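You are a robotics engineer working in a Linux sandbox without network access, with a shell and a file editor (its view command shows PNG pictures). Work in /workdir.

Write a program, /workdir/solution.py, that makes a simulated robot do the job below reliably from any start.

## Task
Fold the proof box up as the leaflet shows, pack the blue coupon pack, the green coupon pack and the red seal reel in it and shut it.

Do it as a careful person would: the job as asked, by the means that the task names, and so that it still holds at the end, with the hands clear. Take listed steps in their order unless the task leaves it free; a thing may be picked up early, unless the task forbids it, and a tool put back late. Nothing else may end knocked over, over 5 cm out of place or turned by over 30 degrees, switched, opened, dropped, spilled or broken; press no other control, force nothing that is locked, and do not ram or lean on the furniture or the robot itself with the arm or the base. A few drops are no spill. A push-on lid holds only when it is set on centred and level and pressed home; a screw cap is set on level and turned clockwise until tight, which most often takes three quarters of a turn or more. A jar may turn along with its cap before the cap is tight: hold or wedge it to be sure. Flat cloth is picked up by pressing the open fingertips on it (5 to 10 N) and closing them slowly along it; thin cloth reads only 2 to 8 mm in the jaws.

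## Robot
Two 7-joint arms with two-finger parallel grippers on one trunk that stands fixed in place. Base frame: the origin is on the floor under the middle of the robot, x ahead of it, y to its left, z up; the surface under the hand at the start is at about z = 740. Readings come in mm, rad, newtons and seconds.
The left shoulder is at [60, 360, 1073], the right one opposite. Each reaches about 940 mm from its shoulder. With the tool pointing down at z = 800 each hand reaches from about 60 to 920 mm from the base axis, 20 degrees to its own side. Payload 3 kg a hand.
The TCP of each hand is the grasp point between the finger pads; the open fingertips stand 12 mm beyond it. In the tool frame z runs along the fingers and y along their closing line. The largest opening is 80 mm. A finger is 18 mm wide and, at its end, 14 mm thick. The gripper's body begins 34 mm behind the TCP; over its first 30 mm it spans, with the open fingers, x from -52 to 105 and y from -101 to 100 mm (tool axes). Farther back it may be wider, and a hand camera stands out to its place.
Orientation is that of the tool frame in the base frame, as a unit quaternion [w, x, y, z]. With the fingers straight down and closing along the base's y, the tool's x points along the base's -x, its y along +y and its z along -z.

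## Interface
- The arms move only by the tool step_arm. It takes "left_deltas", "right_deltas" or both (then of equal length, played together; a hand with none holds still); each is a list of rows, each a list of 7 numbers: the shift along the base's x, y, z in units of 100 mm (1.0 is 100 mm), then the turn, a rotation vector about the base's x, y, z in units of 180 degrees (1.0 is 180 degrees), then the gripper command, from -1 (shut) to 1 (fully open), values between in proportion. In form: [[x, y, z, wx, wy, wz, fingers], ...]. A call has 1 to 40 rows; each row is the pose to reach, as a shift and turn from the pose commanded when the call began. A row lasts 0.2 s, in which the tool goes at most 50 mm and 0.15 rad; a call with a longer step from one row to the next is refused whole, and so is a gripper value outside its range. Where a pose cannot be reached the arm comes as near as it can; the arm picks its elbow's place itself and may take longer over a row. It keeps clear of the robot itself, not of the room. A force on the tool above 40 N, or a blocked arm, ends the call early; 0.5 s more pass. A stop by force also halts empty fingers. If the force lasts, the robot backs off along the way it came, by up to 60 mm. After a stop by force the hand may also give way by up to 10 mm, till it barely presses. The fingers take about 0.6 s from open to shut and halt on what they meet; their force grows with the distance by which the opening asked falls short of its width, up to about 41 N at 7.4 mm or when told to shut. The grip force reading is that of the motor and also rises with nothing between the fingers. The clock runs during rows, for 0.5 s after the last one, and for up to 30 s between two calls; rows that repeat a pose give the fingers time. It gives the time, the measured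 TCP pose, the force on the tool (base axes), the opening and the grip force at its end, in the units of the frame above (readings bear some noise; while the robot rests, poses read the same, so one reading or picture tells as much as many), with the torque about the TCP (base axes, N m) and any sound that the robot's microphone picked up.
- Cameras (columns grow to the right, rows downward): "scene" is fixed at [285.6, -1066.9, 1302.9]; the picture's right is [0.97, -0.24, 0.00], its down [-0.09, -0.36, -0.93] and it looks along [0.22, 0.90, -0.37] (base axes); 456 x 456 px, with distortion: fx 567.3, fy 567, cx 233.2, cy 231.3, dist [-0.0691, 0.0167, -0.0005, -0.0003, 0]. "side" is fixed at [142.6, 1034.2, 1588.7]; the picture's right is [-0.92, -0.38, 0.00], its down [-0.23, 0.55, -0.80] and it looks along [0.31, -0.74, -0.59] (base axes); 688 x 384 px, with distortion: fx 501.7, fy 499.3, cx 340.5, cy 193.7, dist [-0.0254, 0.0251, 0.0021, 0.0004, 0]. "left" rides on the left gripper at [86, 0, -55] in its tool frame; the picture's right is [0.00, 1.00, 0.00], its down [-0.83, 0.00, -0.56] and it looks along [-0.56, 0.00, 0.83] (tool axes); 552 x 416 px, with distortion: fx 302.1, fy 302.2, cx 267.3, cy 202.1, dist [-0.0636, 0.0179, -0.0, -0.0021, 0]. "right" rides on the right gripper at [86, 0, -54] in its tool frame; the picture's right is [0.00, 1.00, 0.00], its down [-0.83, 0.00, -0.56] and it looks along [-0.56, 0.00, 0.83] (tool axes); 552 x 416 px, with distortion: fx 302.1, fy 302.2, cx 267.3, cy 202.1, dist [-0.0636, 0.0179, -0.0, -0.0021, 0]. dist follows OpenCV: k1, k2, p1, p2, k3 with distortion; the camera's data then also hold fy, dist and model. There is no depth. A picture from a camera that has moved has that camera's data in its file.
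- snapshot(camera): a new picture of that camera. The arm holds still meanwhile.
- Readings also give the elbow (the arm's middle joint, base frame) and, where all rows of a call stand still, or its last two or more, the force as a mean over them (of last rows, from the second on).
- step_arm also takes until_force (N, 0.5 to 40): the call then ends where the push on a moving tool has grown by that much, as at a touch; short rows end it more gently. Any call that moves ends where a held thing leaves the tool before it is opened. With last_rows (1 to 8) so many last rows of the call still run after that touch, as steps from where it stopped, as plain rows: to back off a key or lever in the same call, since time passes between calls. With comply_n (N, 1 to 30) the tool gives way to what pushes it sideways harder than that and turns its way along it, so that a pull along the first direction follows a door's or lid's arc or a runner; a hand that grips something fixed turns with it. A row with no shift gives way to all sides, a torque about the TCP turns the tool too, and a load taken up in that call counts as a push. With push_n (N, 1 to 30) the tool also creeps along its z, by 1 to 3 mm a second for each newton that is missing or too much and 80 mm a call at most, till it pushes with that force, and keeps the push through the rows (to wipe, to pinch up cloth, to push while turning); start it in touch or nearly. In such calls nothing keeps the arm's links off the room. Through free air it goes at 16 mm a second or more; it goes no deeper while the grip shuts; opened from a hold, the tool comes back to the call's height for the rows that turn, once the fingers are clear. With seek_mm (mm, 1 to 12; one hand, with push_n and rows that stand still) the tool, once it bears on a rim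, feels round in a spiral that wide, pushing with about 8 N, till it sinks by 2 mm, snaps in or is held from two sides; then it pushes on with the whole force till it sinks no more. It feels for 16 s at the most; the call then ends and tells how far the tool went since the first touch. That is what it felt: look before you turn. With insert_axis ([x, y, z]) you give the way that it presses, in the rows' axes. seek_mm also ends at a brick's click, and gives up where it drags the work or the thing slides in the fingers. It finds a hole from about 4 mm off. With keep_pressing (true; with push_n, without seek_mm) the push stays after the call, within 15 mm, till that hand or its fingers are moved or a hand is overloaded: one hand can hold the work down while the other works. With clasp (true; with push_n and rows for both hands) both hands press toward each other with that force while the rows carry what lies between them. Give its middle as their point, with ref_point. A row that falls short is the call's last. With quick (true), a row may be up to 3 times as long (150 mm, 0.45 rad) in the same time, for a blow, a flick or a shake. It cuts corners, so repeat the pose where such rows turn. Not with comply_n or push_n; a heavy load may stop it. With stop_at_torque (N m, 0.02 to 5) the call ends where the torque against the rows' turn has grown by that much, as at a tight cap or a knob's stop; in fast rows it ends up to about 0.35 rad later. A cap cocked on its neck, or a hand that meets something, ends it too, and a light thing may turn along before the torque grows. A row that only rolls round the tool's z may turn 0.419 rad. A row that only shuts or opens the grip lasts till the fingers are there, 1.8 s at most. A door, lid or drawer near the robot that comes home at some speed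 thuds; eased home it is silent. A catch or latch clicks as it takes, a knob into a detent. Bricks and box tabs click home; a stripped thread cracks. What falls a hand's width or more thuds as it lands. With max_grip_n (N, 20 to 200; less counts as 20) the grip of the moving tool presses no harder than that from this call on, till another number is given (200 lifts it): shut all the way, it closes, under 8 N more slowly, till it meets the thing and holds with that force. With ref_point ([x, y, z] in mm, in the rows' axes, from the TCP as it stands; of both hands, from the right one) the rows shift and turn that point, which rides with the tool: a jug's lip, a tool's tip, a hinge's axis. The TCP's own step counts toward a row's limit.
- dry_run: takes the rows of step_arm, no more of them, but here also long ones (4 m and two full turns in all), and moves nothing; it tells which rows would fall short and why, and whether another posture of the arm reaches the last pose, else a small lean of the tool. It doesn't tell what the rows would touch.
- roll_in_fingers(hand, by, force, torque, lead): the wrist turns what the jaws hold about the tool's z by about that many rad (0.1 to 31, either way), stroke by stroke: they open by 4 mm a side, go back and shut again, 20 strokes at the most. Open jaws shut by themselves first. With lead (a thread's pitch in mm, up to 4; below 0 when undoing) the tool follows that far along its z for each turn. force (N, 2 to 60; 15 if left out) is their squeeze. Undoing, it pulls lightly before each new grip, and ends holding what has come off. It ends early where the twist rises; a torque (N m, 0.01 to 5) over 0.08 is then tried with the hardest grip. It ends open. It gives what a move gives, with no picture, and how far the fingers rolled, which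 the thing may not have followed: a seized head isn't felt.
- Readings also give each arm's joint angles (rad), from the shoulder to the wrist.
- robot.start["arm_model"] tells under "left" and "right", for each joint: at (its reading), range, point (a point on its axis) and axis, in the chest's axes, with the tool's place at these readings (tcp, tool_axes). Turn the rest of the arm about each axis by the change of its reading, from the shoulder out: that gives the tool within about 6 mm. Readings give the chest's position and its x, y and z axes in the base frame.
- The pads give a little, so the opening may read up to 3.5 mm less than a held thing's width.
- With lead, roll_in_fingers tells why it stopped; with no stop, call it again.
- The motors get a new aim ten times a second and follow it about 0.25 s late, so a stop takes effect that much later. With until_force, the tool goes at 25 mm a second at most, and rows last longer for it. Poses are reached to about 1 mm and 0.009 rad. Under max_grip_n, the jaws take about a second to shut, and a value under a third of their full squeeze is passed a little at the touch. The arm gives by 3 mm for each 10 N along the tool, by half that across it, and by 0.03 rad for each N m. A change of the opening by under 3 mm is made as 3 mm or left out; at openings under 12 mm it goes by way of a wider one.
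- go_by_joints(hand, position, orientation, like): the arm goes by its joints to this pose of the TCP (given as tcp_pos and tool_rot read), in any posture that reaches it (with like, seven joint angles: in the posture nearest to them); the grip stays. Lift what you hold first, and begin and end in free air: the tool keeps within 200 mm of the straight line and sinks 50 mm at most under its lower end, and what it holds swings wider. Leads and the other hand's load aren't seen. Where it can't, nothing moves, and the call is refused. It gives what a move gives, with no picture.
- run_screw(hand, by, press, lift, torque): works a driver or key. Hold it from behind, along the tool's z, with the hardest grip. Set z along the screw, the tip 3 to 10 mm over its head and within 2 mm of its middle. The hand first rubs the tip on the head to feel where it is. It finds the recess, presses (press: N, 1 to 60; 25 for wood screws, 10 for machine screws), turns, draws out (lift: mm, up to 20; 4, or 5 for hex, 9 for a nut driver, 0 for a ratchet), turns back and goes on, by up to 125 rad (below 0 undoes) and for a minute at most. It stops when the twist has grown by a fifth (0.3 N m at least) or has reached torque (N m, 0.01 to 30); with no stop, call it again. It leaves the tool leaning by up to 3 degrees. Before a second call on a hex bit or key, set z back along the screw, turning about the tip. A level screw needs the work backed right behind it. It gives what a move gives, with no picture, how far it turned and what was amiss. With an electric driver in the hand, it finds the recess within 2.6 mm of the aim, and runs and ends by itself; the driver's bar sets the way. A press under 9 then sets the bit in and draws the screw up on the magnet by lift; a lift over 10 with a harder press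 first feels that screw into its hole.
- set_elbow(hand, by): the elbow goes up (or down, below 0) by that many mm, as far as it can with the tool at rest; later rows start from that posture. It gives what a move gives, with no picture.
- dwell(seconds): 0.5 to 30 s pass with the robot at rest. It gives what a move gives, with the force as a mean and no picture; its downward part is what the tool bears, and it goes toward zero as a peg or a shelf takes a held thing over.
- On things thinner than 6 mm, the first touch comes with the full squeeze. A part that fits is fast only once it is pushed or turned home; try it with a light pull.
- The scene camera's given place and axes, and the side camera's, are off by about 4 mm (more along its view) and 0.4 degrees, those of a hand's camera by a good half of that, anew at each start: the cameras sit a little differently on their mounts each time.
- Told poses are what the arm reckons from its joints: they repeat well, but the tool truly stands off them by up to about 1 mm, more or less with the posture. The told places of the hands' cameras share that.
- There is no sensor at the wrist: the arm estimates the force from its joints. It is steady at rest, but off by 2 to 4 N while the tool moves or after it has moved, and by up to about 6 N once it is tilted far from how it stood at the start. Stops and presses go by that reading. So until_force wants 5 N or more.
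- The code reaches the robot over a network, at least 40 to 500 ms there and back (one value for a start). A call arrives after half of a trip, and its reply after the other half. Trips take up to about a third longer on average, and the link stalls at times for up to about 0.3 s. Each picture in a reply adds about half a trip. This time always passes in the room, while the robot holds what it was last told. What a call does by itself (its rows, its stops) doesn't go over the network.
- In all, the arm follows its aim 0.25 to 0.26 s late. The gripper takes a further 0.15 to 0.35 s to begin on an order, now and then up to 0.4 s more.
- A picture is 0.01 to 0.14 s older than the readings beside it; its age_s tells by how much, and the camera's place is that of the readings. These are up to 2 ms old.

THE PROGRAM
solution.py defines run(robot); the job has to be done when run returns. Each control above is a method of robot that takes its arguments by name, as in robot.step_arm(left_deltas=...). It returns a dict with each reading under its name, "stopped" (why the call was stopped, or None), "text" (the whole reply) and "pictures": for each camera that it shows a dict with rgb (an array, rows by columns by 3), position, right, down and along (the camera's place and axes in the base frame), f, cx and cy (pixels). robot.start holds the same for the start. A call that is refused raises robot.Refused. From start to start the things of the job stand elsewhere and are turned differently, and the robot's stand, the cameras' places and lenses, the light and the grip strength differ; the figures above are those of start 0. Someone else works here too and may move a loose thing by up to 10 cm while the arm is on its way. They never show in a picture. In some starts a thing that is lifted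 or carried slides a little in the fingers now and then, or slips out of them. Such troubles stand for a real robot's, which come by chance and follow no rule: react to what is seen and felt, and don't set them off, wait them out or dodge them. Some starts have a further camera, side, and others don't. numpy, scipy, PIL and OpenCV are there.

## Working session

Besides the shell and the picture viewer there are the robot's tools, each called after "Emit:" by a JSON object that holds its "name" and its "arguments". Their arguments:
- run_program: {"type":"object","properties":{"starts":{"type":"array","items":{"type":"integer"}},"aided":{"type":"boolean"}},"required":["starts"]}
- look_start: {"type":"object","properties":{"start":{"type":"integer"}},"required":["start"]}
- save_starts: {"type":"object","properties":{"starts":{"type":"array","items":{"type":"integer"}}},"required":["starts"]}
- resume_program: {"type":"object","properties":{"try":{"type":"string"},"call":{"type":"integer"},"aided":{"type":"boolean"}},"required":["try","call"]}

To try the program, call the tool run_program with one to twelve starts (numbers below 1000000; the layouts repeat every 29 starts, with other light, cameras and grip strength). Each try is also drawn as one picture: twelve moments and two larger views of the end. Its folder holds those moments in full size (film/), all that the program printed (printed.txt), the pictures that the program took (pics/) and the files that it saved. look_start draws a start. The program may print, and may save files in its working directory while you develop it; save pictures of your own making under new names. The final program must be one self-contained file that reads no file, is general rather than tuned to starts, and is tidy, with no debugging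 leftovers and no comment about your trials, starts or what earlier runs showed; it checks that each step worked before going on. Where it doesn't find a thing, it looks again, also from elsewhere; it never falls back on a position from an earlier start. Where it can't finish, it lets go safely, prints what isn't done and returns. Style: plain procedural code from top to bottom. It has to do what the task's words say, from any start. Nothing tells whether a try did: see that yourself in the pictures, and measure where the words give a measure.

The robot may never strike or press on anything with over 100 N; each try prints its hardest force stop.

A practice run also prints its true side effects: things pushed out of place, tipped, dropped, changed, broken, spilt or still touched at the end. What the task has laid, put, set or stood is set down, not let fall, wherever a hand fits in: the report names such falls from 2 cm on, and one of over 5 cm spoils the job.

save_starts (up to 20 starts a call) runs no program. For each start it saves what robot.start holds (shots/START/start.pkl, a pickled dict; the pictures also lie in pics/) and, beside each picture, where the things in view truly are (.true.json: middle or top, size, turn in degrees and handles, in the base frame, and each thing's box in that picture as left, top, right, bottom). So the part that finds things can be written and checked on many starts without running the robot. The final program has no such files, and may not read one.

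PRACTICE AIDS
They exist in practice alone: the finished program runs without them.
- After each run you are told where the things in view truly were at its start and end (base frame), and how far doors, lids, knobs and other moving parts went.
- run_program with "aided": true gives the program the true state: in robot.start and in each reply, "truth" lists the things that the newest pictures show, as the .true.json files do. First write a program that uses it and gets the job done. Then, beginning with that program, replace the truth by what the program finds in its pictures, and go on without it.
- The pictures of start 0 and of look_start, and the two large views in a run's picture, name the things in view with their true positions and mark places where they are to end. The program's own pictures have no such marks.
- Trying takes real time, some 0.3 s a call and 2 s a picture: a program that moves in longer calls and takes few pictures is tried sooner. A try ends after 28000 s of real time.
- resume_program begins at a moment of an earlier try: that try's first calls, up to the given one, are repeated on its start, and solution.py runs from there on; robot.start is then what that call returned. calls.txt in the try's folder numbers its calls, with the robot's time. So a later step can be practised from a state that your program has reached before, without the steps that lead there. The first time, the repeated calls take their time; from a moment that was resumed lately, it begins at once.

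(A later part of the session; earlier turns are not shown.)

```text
truly, parts that move: proof box lid flap turns from 90 (shut) to 0 (open) degrees: 0 at the start, 0 to 119.8 on the way, 86.1 at the end; proof box lid turns from 90 (shut) to 0 (open) degrees: 0 at the start, -0.2 to 93.6 on the way, 93.6 at the end; proof box right lid wing turns from 90 (shut) to 0 (open) degrees: 0 at the start, 0 to 152 on the way, 89.1 at the end; proof box front wall turns from 90 (shut) to 0 (open) degrees: -0 at the start, -0 to 91.5 on the way, 89.4 at the end; proof box wall top turns from 90 (shut) to 0 (open) degrees: -0 at the start, -0 to 97.4 on the way, 88.2 at the end; proof box inner wall turns from 90 (shut) to 0 (open) degrees: 0 at the start, 0 to 108.2 on the way, 91 at the end; proof box left front ear turns from 90 (shut) to 0 (open) degrees: -0 at the start, -23.2 to 145.1 on the way, 89.6 at the end; proof box left lid wing turns from 90 (shut) to 0 (open) degrees: 0 at the start, 0 to 151.1 on the way, 88.6 at the end
The box is folded, packed and shut.

start 248: the program ran to its end; ended at 792 s after 482 calls; force stops 0; side effects: none; picture: runs/151_start248/film.png
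truly, at the start (base frame, mm): proof box middle [607.0, -224.0, 741.0], turned -13.0 degrees; blue coupon pack middle [688.0, 258.0, 750.0], turned 54.0 degrees; proof box inside top [608.0, -222.0, 743.0], turned -13.0 degrees; green coupon pack middle [484.0, 260.0, 750.0], turned 62.0 degrees; red seal reel middle [408.0, -412.0, 751.0], turned -37.0 degrees; proof box front wall middle [583.0, -332.0, 741.0], turned to -0.0 degrees (shut 90.0, open 0.0); proof box wall top middle [577.0, -358.0, 741.0], turned to -0.0 degrees (shut 90.0, open 0.0); proof box inner wall middle [571.0, -385.0, 741.0], turned to 0.0 degrees (shut 90.0, open 0.0); proof box lid flap middle [678.0, 86.0, 741.0], turned to 0.0 degrees (shut 90.0, open 0.0); proof box left front ear middle [470.0, -308.0, 741.0], turned to -0.0 degrees (shut 90.0, open 0.0); proof box right front ear middle [695.0, -359.0, 741.0], turned to -0.0 degrees (shut 90.0, open 0.0); proof box left side middle [495.0, -198.0, 741.0], turned to 0.0 degrees (shut 90.0, open 0.0); proof box right side middle [720.0, -249.0, 741.0], turned to 0.0 degrees (shut 90.0, open 0.0); proof box left lid wing middle [553.0, 14.0, 741.0], turned to 0.0 degrees (shut 90.0, open 0.0); proof box lid middle [656.0, -13.0, 741.0], turned to 0.0 degrees (shut 90.0, open 0.0); proof box back wall middle [632.0, -116.0, 741.0], turned to -0.0 degrees (shut 90.0, open 0.0)
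truly, at the end (base frame, mm): proof box middle [514.0, -113.0, 741.0], turned -2.0 degrees; blue coupon pack middle [531.0, -70.0, 753.0], turned -2.0 degrees; proof box inside top [515.0, -111.0, 743.0], turned -2.0 degrees; green coupon pack middle [540.0, -142.0, 753.0], turned -2.0 degrees; red seal reel middle [460.0, -131.0, 754.0], turned -39.0 degrees; proof box lid middle [515.0, -106.0, 789.0], turned to 92.6 degrees (shut 90.0, open 0.0); proof box left lid wing middle [427.0, -106.0, 771.0], turned to 88.6 degrees (shut 90.0, open 0.0); proof box left back ear middle [452.0, -28.0, 766.0], turned to 89.4 degrees (shut 90.0, open 0.0); proof box left side middle [423.0, -110.0, 766.0], turned to 89.2 degrees (shut 90.0, open 0.0); proof box back wall middle [517.0, -25.0, 766.0], turned to 87.3 degrees (shut 90.0, open 0.0); proof box wall top middle [512.0, -196.0, 790.0], turned to 87.7 degrees (shut 90.0, open 0.0); proof box left front ear middle [450.0, -194.0, 766.0], turned to 89.6 degrees (shut 90.0, open 0.0); proof box lid flap middle [512.0, -188.0, 770.0], turned to 87.0 degrees (shut 90.0, open 0.0); proof box inner wall middle [512.0, -192.0, 766.0], turned to 91.5 degrees (shut 90.0, open 0.0); proof box right back ear middle [581.0, -31.0, 766.0], turned to 89.4 degrees (shut 90.0, open 0.0); proof box front wall middle [512.0, -200.0, 766.0], turned to 89.4 degrees (shut 90.0, open 0.0)
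truly, parts that move: proof box front wall turns from 90 (shut) to 0 (open) degrees: -0 at the start, -0 to 91.6 on the way, 89.4 at the end; proof box wall top turns from 90 (shut) to 0 (open) degrees: -0 at the start, -0 to 97.1 on the way, 87.7 at the end; proof box inner wall turns from 90 (shut) to 0 (open) degrees: 0 at the start, 0 to 109.3 on the way, 91.5 at the end; proof box lid flap turns from 90 (shut) to 0 (open) degrees: 0 at the start, 0 to 120.4 on the way, 87 at the end; proof box left front ear turns from 90 (shut) to 0 (open) degrees: -0 at the start, -22.7 to 142.9 on the way, 89.6 at the end; proof box right front ear turns from 90 (shut) to 0 (open) degrees: -0 at the start, -24 to 144.5 on the way, 89.6 at the end; proof box left side turns from 90 (shut) to 0 (open) degrees: 0 at the start, 0 to 144.2 on the way, 89.2 at the end; proof box right side turns from 90 (shut) to 0 (open) degrees: 0 at the start, 0 to 144.7 on the way, 89.2 at the end
The box is folded, packed and shut.

start 249: the program ran to its end; ended at 784 s after 485 calls; force stops 1, the hardest at 40 N; side effects: none; picture: runs/151_start249/film.png
truly, at the start (base frame, mm): proof box middle [546.0, -36.0, 741.0], turned 39.0 degrees; blue coupon pack middle [479.0, 384.0, 750.0], turned -60.0 degrees; proof box inside top [545.0, -34.0, 743.0], turned 39.0 degrees; green coupon pack middle [701.0, 464.0, 750.0], turned 48.0 degrees; red seal reel middle [600.0, -280.0, 751.0], turned 174.0 degrees; proof box wall top middle [633.0, -143.0, 741.0], turned to -0.0 degrees (shut 90.0, open 0.0); proof box inner wall middle [649.0, -164.0, 741.0], turned to -0.0 degrees (shut 90.0, open 0.0); proof box front wall middle [615.0, -122.0, 741.0],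 turned to -0.0 degrees (shut 90.0, open 0.0); proof box left front ear middle [526.0, -196.0, 741.0], turned to -0.0 degrees (shut 90.0, open 0.0); proof box right front ear middle [706.0, -51.0, 741.0], turned to -0.0 degrees (shut 90.0, open 0.0); proof box left side middle [456.0, -108.0, 741.0], turned to 0.0 degrees (shut 90.0, open 0.0); proof box right side middle [636.0, 37.0, 741.0], turned to 0.0 degrees (shut 90.0, open 0.0); proof box right lid wing middle [491.0, 201.0, 741.0], turned to 0.0 degrees (shut 90.0, open 0.0); proof box back wall middle [476.0, 51.0, 741.0], turned to -0.0 degrees (shut 90.0, open 0.0); proof box lid flap middle [347.0, 212.0, 741.0], turned to 0.0 degrees (shut 90.0, open 0.0); leaflet middle [903.0, -27.0, 873.0], turned -89.0 degrees
truly, at the end (base frame, mm): proof box middle [567.0, -112.0, 741.0], turned 0.0 degrees; blue coupon pack middle [581.0, -69.0, 753.0], turned 1.0 degrees; proof box inside top [567.0, -111.0, 743.0], turned 0.0 degrees; green coupon pack middle [592.0, -139.0, 753.0], turned -1.0 degrees; red seal reel middle [514.0, -130.0, 754.0], turned 172.0 degrees; proof box wall top middle [566.0, -196.0, 790.0], turned to 87.6 degrees (shut 90.0, open 0.0); proof box lid middle [567.0, -105.0, 790.0], turned to 92.6 degrees (shut 90.0, open 0.0); proof box lid flap middle [567.0, -188.0, 770.0], turned to 87.0 degrees (shut 90.0, open 0.0); proof box inner wall middle [566.0, -192.0, 766.0], turned to 91.6 degrees (shut 90.0, open 0.0); proof box front wall middle [566.0, -199.0, 766.0], turned to 89.4 degrees (shut 90.0, open 0.0); proof box right front ear middle [629.0, -196.0, 766.0], turned to 89.6 degrees (shut 90.0, open 0.0); proof box left front ear middle [504.0, -195.0, 766.0], turned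 to 89.6 degrees (shut 90.0, open 0.0); proof box right lid wing middle [654.0, -109.0, 771.0], turned to 89.0 degrees (shut 90.0, open 0.0); proof box right side middle [659.0, -113.0, 766.0], turned to 89.2 degrees (shut 90.0, open 0.0); proof box left lid wing middle [480.0, -108.0, 771.0], turned to 88.5 degrees (shut 90.0, open 0.0); proof box left side middle [475.0, -112.0, 766.0], turned to 89.2 degrees (shut 90.0, open 0.0)
truly, parts that move: proof box wall top turns from 90 (shut) to 0 (open) degrees: -0 at the start, -0.1 to 97.1 on the way, 87.6 at the end; proof box inner wall turns from 90 (shut) to 0 (open) degrees: -0 at the start, -0 to 109.2 on the way, 91.6 at the end; proof box front wall turns from 90 (shut) to 0 (open) degrees: -0 at the start, -0 to 91.8 on the way, 89.4 at the end; proof box left front ear turns from 90 (shut) to 0 (open) degrees: -0 at the start, -20.5 to 143.8 on the way, 89.6 at the end; proof box right front ear turns from 90 (shut) to 0 (open) degrees: -0 at the start, -27.1 to 142.7 on the way, 89.6 at the end; proof box left side turns from 90 (shut) to 0 (open) degrees: 0 at the start, 0 to 143.4 on the way, 89.2 at the end; proof box right side turns from 90 (shut) to 0 (open) degrees: 0 at the start, 0 to 145.8 on the way, 89.2 at the end; proof box right lid wing turns from 90 (shut) to 0 (open) degrees: 0 at the start, 0 to 151.7 on the way, 89 at the end
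slide box: stopped in row 36 (right hand): the force on the tool passed its limit at 40 N (the readings are from after the stop); the commanded pose is now the measured one
The box is folded, packed and shut.

start 250: the program ran to its end; ended at 944 s after 523 calls; force stops 0; side effects: none; picture: runs/151_start250/film.png
truly, at the start (base frame, mm): proof box middle [629.0, -156.0, 741.0], turned -7.0 degrees; blue coupon pack middle [672.0, 329.0, 750.0], turned -96.0 degrees; proof box inside top [629.0, -155.0, 743.0], turned -7.0 degrees; green coupon pack middle [772.0, 292.0, 750.0], turned -128.0 degrees; red seal reel middle [764.0, -362.0, 751.0], turned -142.0 degrees; proof box front wall middle [615.0, -266.0, 741.0], turned to -0.0 degrees (shut 90.0, open 0.0); proof box wall top middle [611.0, -293.0, 741.0], turned to -0.0 degrees (shut 90.0, open 0.0); proof box inner wall middle [608.0, -320.0, 741.0], turned to 0.0 degrees (shut 90.0, open 0.0); proof box left side middle [514.0, -141.0, 741.0], turned to 0.0 degrees (shut 90.0, open 0.0); proof box left front ear middle [500.0, -253.0, 741.0], turned to -0.0 degrees (shut 90.0, open 0.0); proof box right side middle [744.0, -171.0, 741.0], turned to 0.0 degrees (shut 90.0, open 0.0); proof box right front ear middle [729.0, -283.0, 741.0], turned to -0.0 degrees (shut 90.0, open 0.0); proof box lid flap middle [669.0, 158.0, 741.0], turned to 0.0 degrees (shut 90.0, open 0.0); proof box back wall middle [643.0, -46.0, 741.0], turned to -0.0 degrees (shut 90.0, open 0.0); proof box left back ear middle [528.0, -32.0, 741.0], turned to 0.0 degrees (shut 90.0, open 0.0); proof box right back ear middle [758.0, -62.0, 741.0], turned to 0.0 degrees (shut 90.0, open 0.0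)
truly, at the end (base frame, mm): proof box middle [575.0, -115.0, 741.0], turned 1.0 degrees; blue coupon pack middle [589.0, -71.0, 753.0], turned 1.0 degrees; proof box inside top [575.0, -113.0, 743.0], turned 1.0 degrees; green coupon pack middle [602.0, -141.0, 753.0], turned -180.0 degrees; red seal reel middle [522.0, -134.0, 754.0], turned -141.0 degrees; proof box wall top middle [576.0, -198.0, 790.0], turned to 88.9 degrees (shut 90.0, open 0.0); proof box lid middle [575.0, -107.0, 789.0], turned to 92.6 degrees (shut 90.0, open 0.0); proof box lid flap middle [576.0, -190.0, 770.0], turned to 86.9 degrees (shut 90.0, open 0.0); proof box inner wall middle [576.0, -194.0, 766.0], turned to 90.2 degrees (shut 90.0, open 0.0); proof box front wall middle [576.0, -201.0, 766.0], turned to 89.4 degrees (shut 90.0, open 0.0); proof box right front ear middle [639.0, -197.0, 766.0], turned to 89.6 degrees (shut 90.0, open 0.0); proof box right lid wing middle [662.0, -109.0, 771.0], turned to 88.9 degrees (shut 90.0, open 0.0); proof box left front ear middle [514.0, -199.0, 766.0], turned to 89.6 degrees (shut 90.0, open 0.0); proof box right side middle [667.0, -113.0, 766.0], turned to 89.2 degrees (shut 90.0, open 0.0); proof box left lid wing middle [487.0, -112.0, 771.0], turned to 88.1 degrees (shut 90.0, open 0.0); proof box left side middle [483.0, -116.0, 766.0], turned to 89.2 degrees (shut 90.0, open 0.0)
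truly, parts that move: proof box front wall turns from 90 (shut) to 0 (open) degrees: -0 at the start, -0 to 92 on the way, 89.4 at the end; proof box wall top turns from 90 (shut) to 0 (open) degrees: -0 at the start, -0 to 97.2 on the way, 88.9 at the end; proof box inner wall turns from 90 (shut) to 0 (open) degrees: 0 at the start, 0 to 106.3 on the way, 90.2 at the end; proof box left side turns from 90 (shut) to 0 (open) degrees: 0 at the start, 0 to 144.5 on the way, 89.2 at the end; proof box left front ear turns from 90 (shut) to 0 (open) degrees: -0 at the start, -23.3 to 143.5 on the way, 89.6 at the end; proof box right side turns from 90 (shut) to 0 (open) degrees: 0 at the start, 0 to 145.6 on the way, 89.2 at the end; proof box right front ear turns from 90 (shut) to 0 (open) degrees: -0 at the start, -26.3 to 144.4 on the way, 89.6 at the end; proof box lid flap turns from 90 (shut) to 0 (open) degrees: 0 at the start, 0 to 119.5 on the way, 86.9 at the end
The box is folded, packed and shut.

start 251: the program ran to its end; ended at 808 s after 500 calls; force stops 0; side effects: none; picture: runs/151_start251/film.png
truly, at the start (base frame, mm): proof box middle [505.0, -220.0, 741.0], turned -15.0 degrees; blue coupon pack middle [445.0, 232.0, 750.0], turned -139.0 degrees; proof box inside top [505.0, -218.0, 743.0], turned -15.0 degrees; green coupon pack middle [603.0, 236.0, 750.0], turned -89.0 degrees; red seal reel middle [636.0, -512.0, 751.0], turned -44.0 degrees; proof box right front ear middle [586.0, -359.0, 741.0], turned to -0.0 degrees (shut 90.0, open 0.0); proof box wall top middle [468.0, -353.0, 741.0], turned to -0.0 degrees (shut 90.0, open 0.0); proof box front wall middle [475.0, -327.0, 741.0], turned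 to -0.0 degrees (shut 90.0, open 0.0); proof box inner wall middle [461.0, -379.0, 741.0], turned to 0.0 degrees (shut 90.0, open 0.0); proof box left lid wing middle [461.0, 20.0, 741.0], turned to 0.0 degrees (shut 90.0, open 0.0); proof box right side middle [616.0, -251.0, 741.0], turned to 0.0 degrees (shut 90.0, open 0.0); proof box left back ear middle [423.0, -83.0, 741.0], turned to 0.0 degrees (shut 90.0, open 0.0); proof box lid middle [562.0, -12.0, 741.0], turned to 0.0 degrees (shut 90.0, open 0.0); proof box left front ear middle [363.0, -298.0, 741.0], turned to -0.0 degrees (shut 90.0, open 0.0); proof box lid flap middle [589.0, 86.0, 741.0], turned to 0.0 degrees (shut 90.0, open 0.0); proof box back wall middle [534.0, -113.0, 741.0], turned to -0.0 degrees (shut 90.0, open 0.0)
truly, at the end (base frame, mm): proof box middle [511.0, -114.0, 741.0], turned -1.0 degrees; blue coupon pack middle [525.0, -72.0, 753.0], turned 179.0 degrees; proof box inside top [511.0, -112.0, 743.0], turned -1.0 degrees; green coupon pack middle [537.0, -141.0, 753.0], turned -1.0 degrees; red seal reel middle [457.0, -131.0, 754.0], turned -45.0 degrees; proof box wall top middle [509.0, -198.0, 790.0], turned to 87.8 degrees (shut 90.0, open 0.0); proof box lid middle [511.0, -107.0, 790.0], turned to 92.5 degrees (shut 90.0, open 0.0); proof box lid flap middle [509.0, -189.0, 770.0], turned to 87.0 degrees (shut 90.0, open 0.0); proof box inner wall middle [509.0, -194.0, 766.0], turned to 91.3 degrees (shut 90.0, open 0.0); proof box front wall middle [509.0, -201.0, 766.0], turned to 89.4 degrees (shut 90.0, open 0.0); proof box right front ear middle [572.0, -199.0, 766.0], turned to 89.6 degrees (shut 90.0, open 0.0); proof box right lid wing middle [598.0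, -112.0, 771.0], turned to 88.4 degrees (shut 90.0, open 0.0); proof box left front ear middle [446.0, -196.0, 766.0], turned to 89.6 degrees (shut 90.0, open 0.0); proof box right side middle [603.0, -116.0, 766.0], turned to 89.2 degrees (shut 90.0, open 0.0); proof box left lid wing middle [423.0, -108.0, 771.0], turned to 88.4 degrees (shut 90.0, open 0.0); proof box left side middle [419.0, -112.0, 766.0], turned to 89.2 degrees (shut 90.0, open 0.0)
truly, parts that move: proof box right front ear turns from 90 (shut) to 0 (open) degrees: -0 at the start, -23.1 to 142.4 on the way, 89.6 at the end; proof box wall top turns from 90 (shut) to 0 (open) degrees: -0 at the start, -0 to 97.4 on the way, 87.8 at the end; proof box front wall turns from 90 (shut) to 0 (open) degrees: -0 at the start, -0 to 91.9 on the way, 89.4 at the end; proof box inner wall turns from 90 (shut) to 0 (open) degrees: 0 at the start, 0 to 110.6 on the way, 91.3 at the end; proof box left lid wing turns from 90 (shut) to 0 (open) degrees: 0 at the start, 0 to 151.4 on the way, 88.4 at the end; proof box right side turns from 90 (shut) to 0 (open) degrees: 0 at the start, 0 to 144.4 on the way, 89.2 at the end; proof box left back ear turns from 90 (shut) to 0 (open) degrees: 0 at the start, -22.1 to 162.4 on the way, 89.4 at the end; proof box lid turns from 90 (shut) to 0 (open) degrees: 0 at the start, -0.2 to 92.6 on the way, 92.5 at the end
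pack blue coupon pack: stopped in row 4 (left hand): the held thing left the tool; the commanded pose is now the measured one
The box is folded, packed and shut.

start 252: the program ran to its end; ended at 800 s after 487 calls; force stops 0; side effects: none; picture: runs/151_start252/film.png
truly, at the start (base frame, mm): proof box middle [483.0, -173.0, 741.0], turned 23.0 degrees; blue coupon pack middle [548.0, 260.0, 750.0], turned 55.0 degrees; proof box inside top [483.0, -171.0, 743.0], turned 23.0 degrees; green coupon pack middle [411.0, 228.0, 750.0], turned -104.0 degrees; red seal reel middle [375.0, -402.0, 751.0], turned 28.0 degrees; proof box wall top middle [538.0, -300.0, 741.0], turned to -0.0 degrees (shut 90.0, open 0.0); proof box front wall middle [527.0, -274.0, 741.0], turned to -0.0 degrees (shut 90.0, open 0.0); proof box inner wall middle [549.0, -324.0, 741.0], turned to 0.0 degrees (shut 90.0, open 0.0); proof box right front ear middle [634.0, -230.0, 741.0], turned to -0.0 degrees (shut 90.0, open 0.0); leaflet middle [787.0, -212.0, 873.0], turned -83.0 degrees; proof box left front ear middle [422.0, -322.0, 741.0], turned to -0.0 degrees (shut 90.0, open 0.0); proof box right side middle [590.0, -127.0, 741.0], turned to 0.0 degrees (shut 90.0, open 0.0); proof box left side middle [377.0, -219.0, 741.0], turned to 0.0 degrees (shut 90.0, open 0.0); proof box right lid wing middle [493.0, 71.0, 741.0], turned to 0.0 degrees (shut 90.0, open 0.0); proof box back wall middle [440.0, -71.0, 741.0], turned to -0.0 degrees (shut 90.0, open 0.0); proof box right back ear middle [546.0, -26.0, 741.0], turned to 0.0 degrees (shut 90.0, open 0.0)
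truly, at the end (base frame, mm): proof box middle [480.0, -113.0, 741.0], turned 1.0 degrees; blue coupon pack middle [496.0, -69.0, 753.0], turned 1.0 degrees; proof box inside top [480.0, -111.0, 743.0], turned 1.0 degrees; green coupon pack middle [506.0, -140.0, 753.0], turned 0.0 degrees; red seal reel middle [427.0, -133.0, 754.0], turned 28.0 degrees; proof box wall top middle [481.0, -196.0, 790.0], turned to 89.5 degrees (shut 90.0, open 0.0); proof box lid middle [480.0, -106.0, 789.0], turned to 92.7 degrees (shut 90.0, open 0.0); proof box lid flap middle [481.0, -188.0, 770.0], turned to 86.9 degrees (shut 90.0, open 0.0); proof box inner wall middle [481.0, -192.0, 766.0], turned to 89.7 degrees (shut 90.0, open 0.0); proof box front wall middle [481.0, -200.0, 766.0], turned to 89.4 degrees (shut 90.0, open 0.0); proof box right front ear middle [544.0, -195.0, 766.0], turned to 89.6 degrees (shut 90.0, open 0.0); proof box right lid wing middle [567.0, -107.0, 771.0], turned to 88.4 degrees (shut 90.0, open 0.0); proof box left front ear middle [418.0, -197.0, 766.0], turned to 89.6 degrees (shut 90.0, open 0.0); proof box right side middle [572.0, -111.0, 766.0], turned to 89.2 degrees (shut 90.0, open 0.0); proof box left lid wing middle [392.0, -110.0, 771.0], turned to 88.3 degrees (shut 90.0, open 0.0); proof box left side middle [388.0, -114.0, 766.0], turned to 89.2 degrees (shut 90.0, open 0.0)
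truly, parts that move: proof box wall top turns from 90 (shut) to 0 (open) degrees: -0 at the start, -0 to 97.3 on the way, 89.5 at the end; proof box front wall turns from 90 (shut) to 0 (open) degrees: -0 at the start, -0 to 91.2 on the way, 89.4 at the end; proof box inner wall turns from 90 (shut) to 0 (open) degrees: 0 at the start, 0 to 107.6 on the way, 89.7 at the end; proof box right front ear turns from 90 (shut) to 0 (open) degrees: -0 at the start, -26.7 to 144 on the way, 89.6 at the end; proof box left front ear turns from 90 (shut) to 0 (open) degrees: -0 at the start, -24.3 to 144.3 on the way, 89.6 at the end; proof box right side turns from 90 (shut) to 0 (open) degrees: 0 at the start, 0 to 145.7 on the way, 89.2 at the end; proof box left side turns from 90 (shut) to 0 (open) degrees: 0 at the start, 0 to 144.8 on the way, 89.2 at the end; proof box right lid wing turns from 90 (shut) to 0 (open) degrees: 0 at the start, 0 to 151.5 on the way, 88.4 at the end
The box is folded, packed and shut.

start 253: the program ran to its end; ended at 897 s after 523 calls; force stops 2, the hardest at 40 N; side effects: none; picture: runs/151_start253/film.png
truly, at the start (base frame, mm): proof box middle [426.0, -175.0, 741.0], turned -9.0 degrees; blue coupon pack middle [400.0, 258.0, 750.0], turned -104.0 degrees; proof box inside top [427.0, -173.0, 743.0], turned -9.0 degrees; green coupon pack middle [611.0, 285.0, 750.0], turned 125.0 degrees; red seal reel middle [553.0, -418.0, 751.0], turned -169.0 degrees; proof box right front ear middle [524.0, -303.0, 741.0], turned to -0.0 degrees (shut 90.0, open 0.0); proof box front wall middle [410.0, -284.0, 741.0], turned to -0.0 degrees (shut 90.0, open 0.0); proof box wall top middle [406.0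, -311.0, 741.0], turned to -0.0 degrees (shut 90.0, open 0.0); proof box right side middle [541.0, -192.0, 741.0], turned to 0.0 degrees (shut 90.0, open 0.0); proof box inner wall middle [402.0, -338.0, 741.0], turned to 0.0 degrees (shut 90.0, open 0.0); proof box right lid wing middle [564.0, 26.0, 741.0], turned to 0.0 degrees (shut 90.0, open 0.0); proof box lid flap middle [474.0, 139.0, 741.0], turned to 0.0 degrees (shut 90.0, open 0.0); leaflet middle [821.0, -67.0, 873.0], turned -87.0 degrees; proof box left front ear middle [295.0, -269.0, 741.0], turned to -0.0 degrees (shut 90.0, open 0.0); proof box lid middle [459.0, 39.0, 741.0], turned to 0.0 degrees (shut 90.0, open 0.0); proof box right back ear middle [557.0, -83.0, 741.0], turned to 0.0 degrees (shut 90.0, open 0.0)
truly, at the end (base frame, mm): proof box middle [507.0, -118.0, 741.0], turned 0.0 degrees; blue coupon pack middle [522.0, -73.0, 753.0], turned 0.0 degrees; proof box inside top [507.0, -116.0, 743.0], turned 0.0 degrees; green coupon pack middle [534.0, -143.0, 753.0], turned -179.0 degrees; red seal reel middle [455.0, -135.0, 754.0], turned -168.0 degrees; proof box wall top middle [507.0, -202.0, 790.0], turned to 90.4 degrees (shut 90.0, open 0.0); proof box lid middle [507.0, -111.0, 789.0], turned to 92.7 degrees (shut 90.0, open 0.0); proof box lid flap middle [507.0, -193.0, 770.0], turned to 86.8 degrees (shut 90.0, open 0.0); proof box inner wall middle [507.0, -198.0, 766.0], turned to 88.7 degrees (shut 90.0, open 0.0); proof box front wall middle [507.0, -205.0, 766.0], turned to 89.4 degrees (shut 90.0, open 0.0); proof box right front ear middle [570.0, -201.0, 766.0], turned to 89.6 degrees (shut 90.0, open 0.0); proof box right lid wing middle [595.0, -114.0, 771.0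], turned to 88.8 degrees (shut 90.0, open 0.0); proof box left front ear middle [445.0, -202.0, 766.0], turned to 89.6 degrees (shut 90.0, open 0.0); proof box right side middle [599.0, -118.0, 766.0], turned to 89.2 degrees (shut 90.0, open 0.0); proof box left lid wing middle [420.0, -114.0, 771.0], turned to 88.3 degrees (shut 90.0, open 0.0); proof box left side middle [416.0, -118.0, 766.0], turned to 89.2 degrees (shut 90.0, open 0.0)
truly, parts that move: proof box right front ear turns from 90 (shut) to 0 (open) degrees: -0 at the start, -22.8 to 145.5 on the way, 89.6 at the end; proof box front wall turns from 90 (shut) to 0 (open) degrees: -0 at the start, -0 to 91.6 on the way, 89.4 at the end; proof box wall top turns from 90 (shut) to 0 (open) degrees: -0 at the start, -0 to 97.3 on the way, 90.4 at the end; proof box right side turns from 90 (shut) to 0 (open) degrees: 0 at the start, 0 to 144.3 on the way, 89.2 at the end; proof box inner wall turns from 90 (shut) to 0 (open) degrees: 0 at the start, 0 to 108.4 on the way, 88.7 at the end; proof box right lid wing turns from 90 (shut) to 0 (open) degrees: 0 at the start, 0 to 152 on the way, 88.8 at the end; proof box lid flap turns from 90 (shut) to 0 (open) degrees: 0 at the start, 0 to 117.8 on the way, 86.8 at the end; proof box left front ear turns from 90 (shut) to 0 (open) degrees: -0 at the start, -22.8 to 144.8 on the way, 89.6 at the end
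park green coupon pack: the green coupon pack has moved
slide box: stopped in row 8 (right hand): the force on the tool passed its limit at 40 N (the readings are from after the stop); the commanded pose is now the measured one
slide box: stopped in row 23 (right hand): the force on the tool passed its limit at 40 N (the readings are from after the stop); the commanded pose is now the measured one
The box is folded, packed and shut.

start 254: the program ran to its end; ended at 774 s after 436 calls; force stops 0; side effects: none; picture: runs/151_start254/film.png
truly, at the start (base frame, mm): proof box middle [510.0, -61.0, 741.0], turned 1.0 degrees; blue coupon pack middle [429.0, 335.0, 750.0], turned 130.0 degrees; proof box inside top [510.0, -59.0, 743.0], turned 1.0 degrees; green coupon pack middle [721.0, 280.0, 750.0], turned 160.0 degrees; red seal reel middle [462.0, -420.0, 751.0], turned 150.0 degrees; leaflet middle [796.0, -173.0, 873.0], turned -97.0 degrees; proof box lid flap middle [506.0, 257.0, 741.0], turned to 0.0 degrees (shut 90.0, open 0.0); proof box right lid wing middle [613.0, 160.0, 741.0], turned to 0.0 degrees (shut 90.0, open 0.0); proof box lid middle [507.0, 156.0, 741.0], turned to 0.0 degrees (shut 90.0, open 0.0); proof box right front ear middle [627.0, -172.0, 741.0], turned to -0.0 degrees (shut 90.0, open 0.0); proof box right back ear middle [624.0, 51.0, 741.0], turned to 0.0 degrees (shut 90.0, open 0.0); proof box left lid wing middle [402.0, 157.0, 741.0], turned to 0.0 degrees (shut 90.0, open 0.0); proof box back wall middle [509.0, 50.0, 741.0], turned to -0.0 degrees (shut 90.0, open 0.0); proof box inner wall middle [512.0, -226.0, 741.0], turned to 0.0 degrees (shut 90.0, open 0.0); proof box wall top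 middle [512.0, -199.0, 741.0], turned to -0.0 degrees (shut 90.0, open 0.0); proof box front wall middle [511.0, -171.0, 741.0], turned to -0.0 degrees (shut 90.0, open 0.0)
truly, at the end (base frame, mm): proof box middle [510.0, -115.0, 741.0], turned 0.0 degrees; blue coupon pack middle [522.0, -71.0, 753.0], turned -180.0 degrees; proof box inside top [510.0, -113.0, 743.0], turned 0.0 degrees; green coupon pack middle [534.0, -142.0, 753.0], turned 179.0 degrees; red seal reel middle [457.0, -134.0, 754.0], turned 151.0 degrees; proof box wall top middle [510.0, -198.0, 790.0], turned to 88.8 degrees (shut 90.0, open 0.0); proof box lid middle [510.0, -107.0, 789.0], turned to 92.6 degrees (shut 90.0, open 0.0); proof box lid flap middle [510.0, -190.0, 770.0], turned to 86.9 degrees (shut 90.0, open 0.0); proof box inner wall middle [510.0, -194.0, 766.0], turned to 90.4 degrees (shut 90.0, open 0.0); proof box front wall middle [510.0, -201.0, 766.0], turned to 89.4 degrees (shut 90.0, open 0.0); proof box right front ear middle [572.0, -198.0, 766.0], turned to 89.6 degrees (shut 90.0, open 0.0); proof box right lid wing middle [597.0, -111.0, 771.0], turned to 89.1 degrees (shut 90.0, open 0.0); proof box left front ear middle [447.0, -198.0, 766.0], turned to 89.6 degrees (shut 90.0, open 0.0); proof box right side middle [602.0, -115.0, 766.0], turned to 89.2 degrees (shut 90.0, open 0.0); proof box left lid wing middle [422.0, -110.0, 771.0], turned to 88.6 degrees (shut 90.0, open 0.0); proof box left side middle [418.0, -114.0, 766.0], turned to 89.2 degrees (shut 90.0, open 0.0)
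truly, parts that move: proof box lid flap turns from 90 (shut) to 0 (open) degrees: 0 at the start, 0 to 119.7 on the way, 86.9 at the end; proof box right lid wing turns from 90 (shut) to 0 (open) degrees: 0 at the start, 0 to 151.9 on the way, 89.1 at the end; proof box lid turns from 90 (shut) to 0 (open) degrees: 0 at the start, -0.1 to 92.6 on the way, 92.6 at the end; proof box right front ear turns from 90 (shut) to 0 (open) degrees: -0 at the start, -26.8 to 141.7 on the way, 89.6 at the end; proof box right back ear turns from 90 (shut) to 0 (open) degrees: 0 at the start, -26.8 to 161.6 on the way, 89.4 at the end; proof box left lid wing turns from 90 (shut) to 0 (open) degrees: 0 at the start, 0 to 151.1 on the way, 88.6 at the end; proof box back wall turns from 90 (shut) to 0 (open) degrees: -0 at the start, -0.4 to 90.7 on the way, 87.3 at the end; proof box inner wall turns from 90 (shut) to 0 (open) degrees: 0 at the start, 0 to 108.9 on the way, 90.4 at the end
The box is folded, packed and shut.
```

```bash
cd /workdir; python3 dev/m.py 6 0.55 151:f0,f11
```

```text
(880, 2112, 3) 20
```

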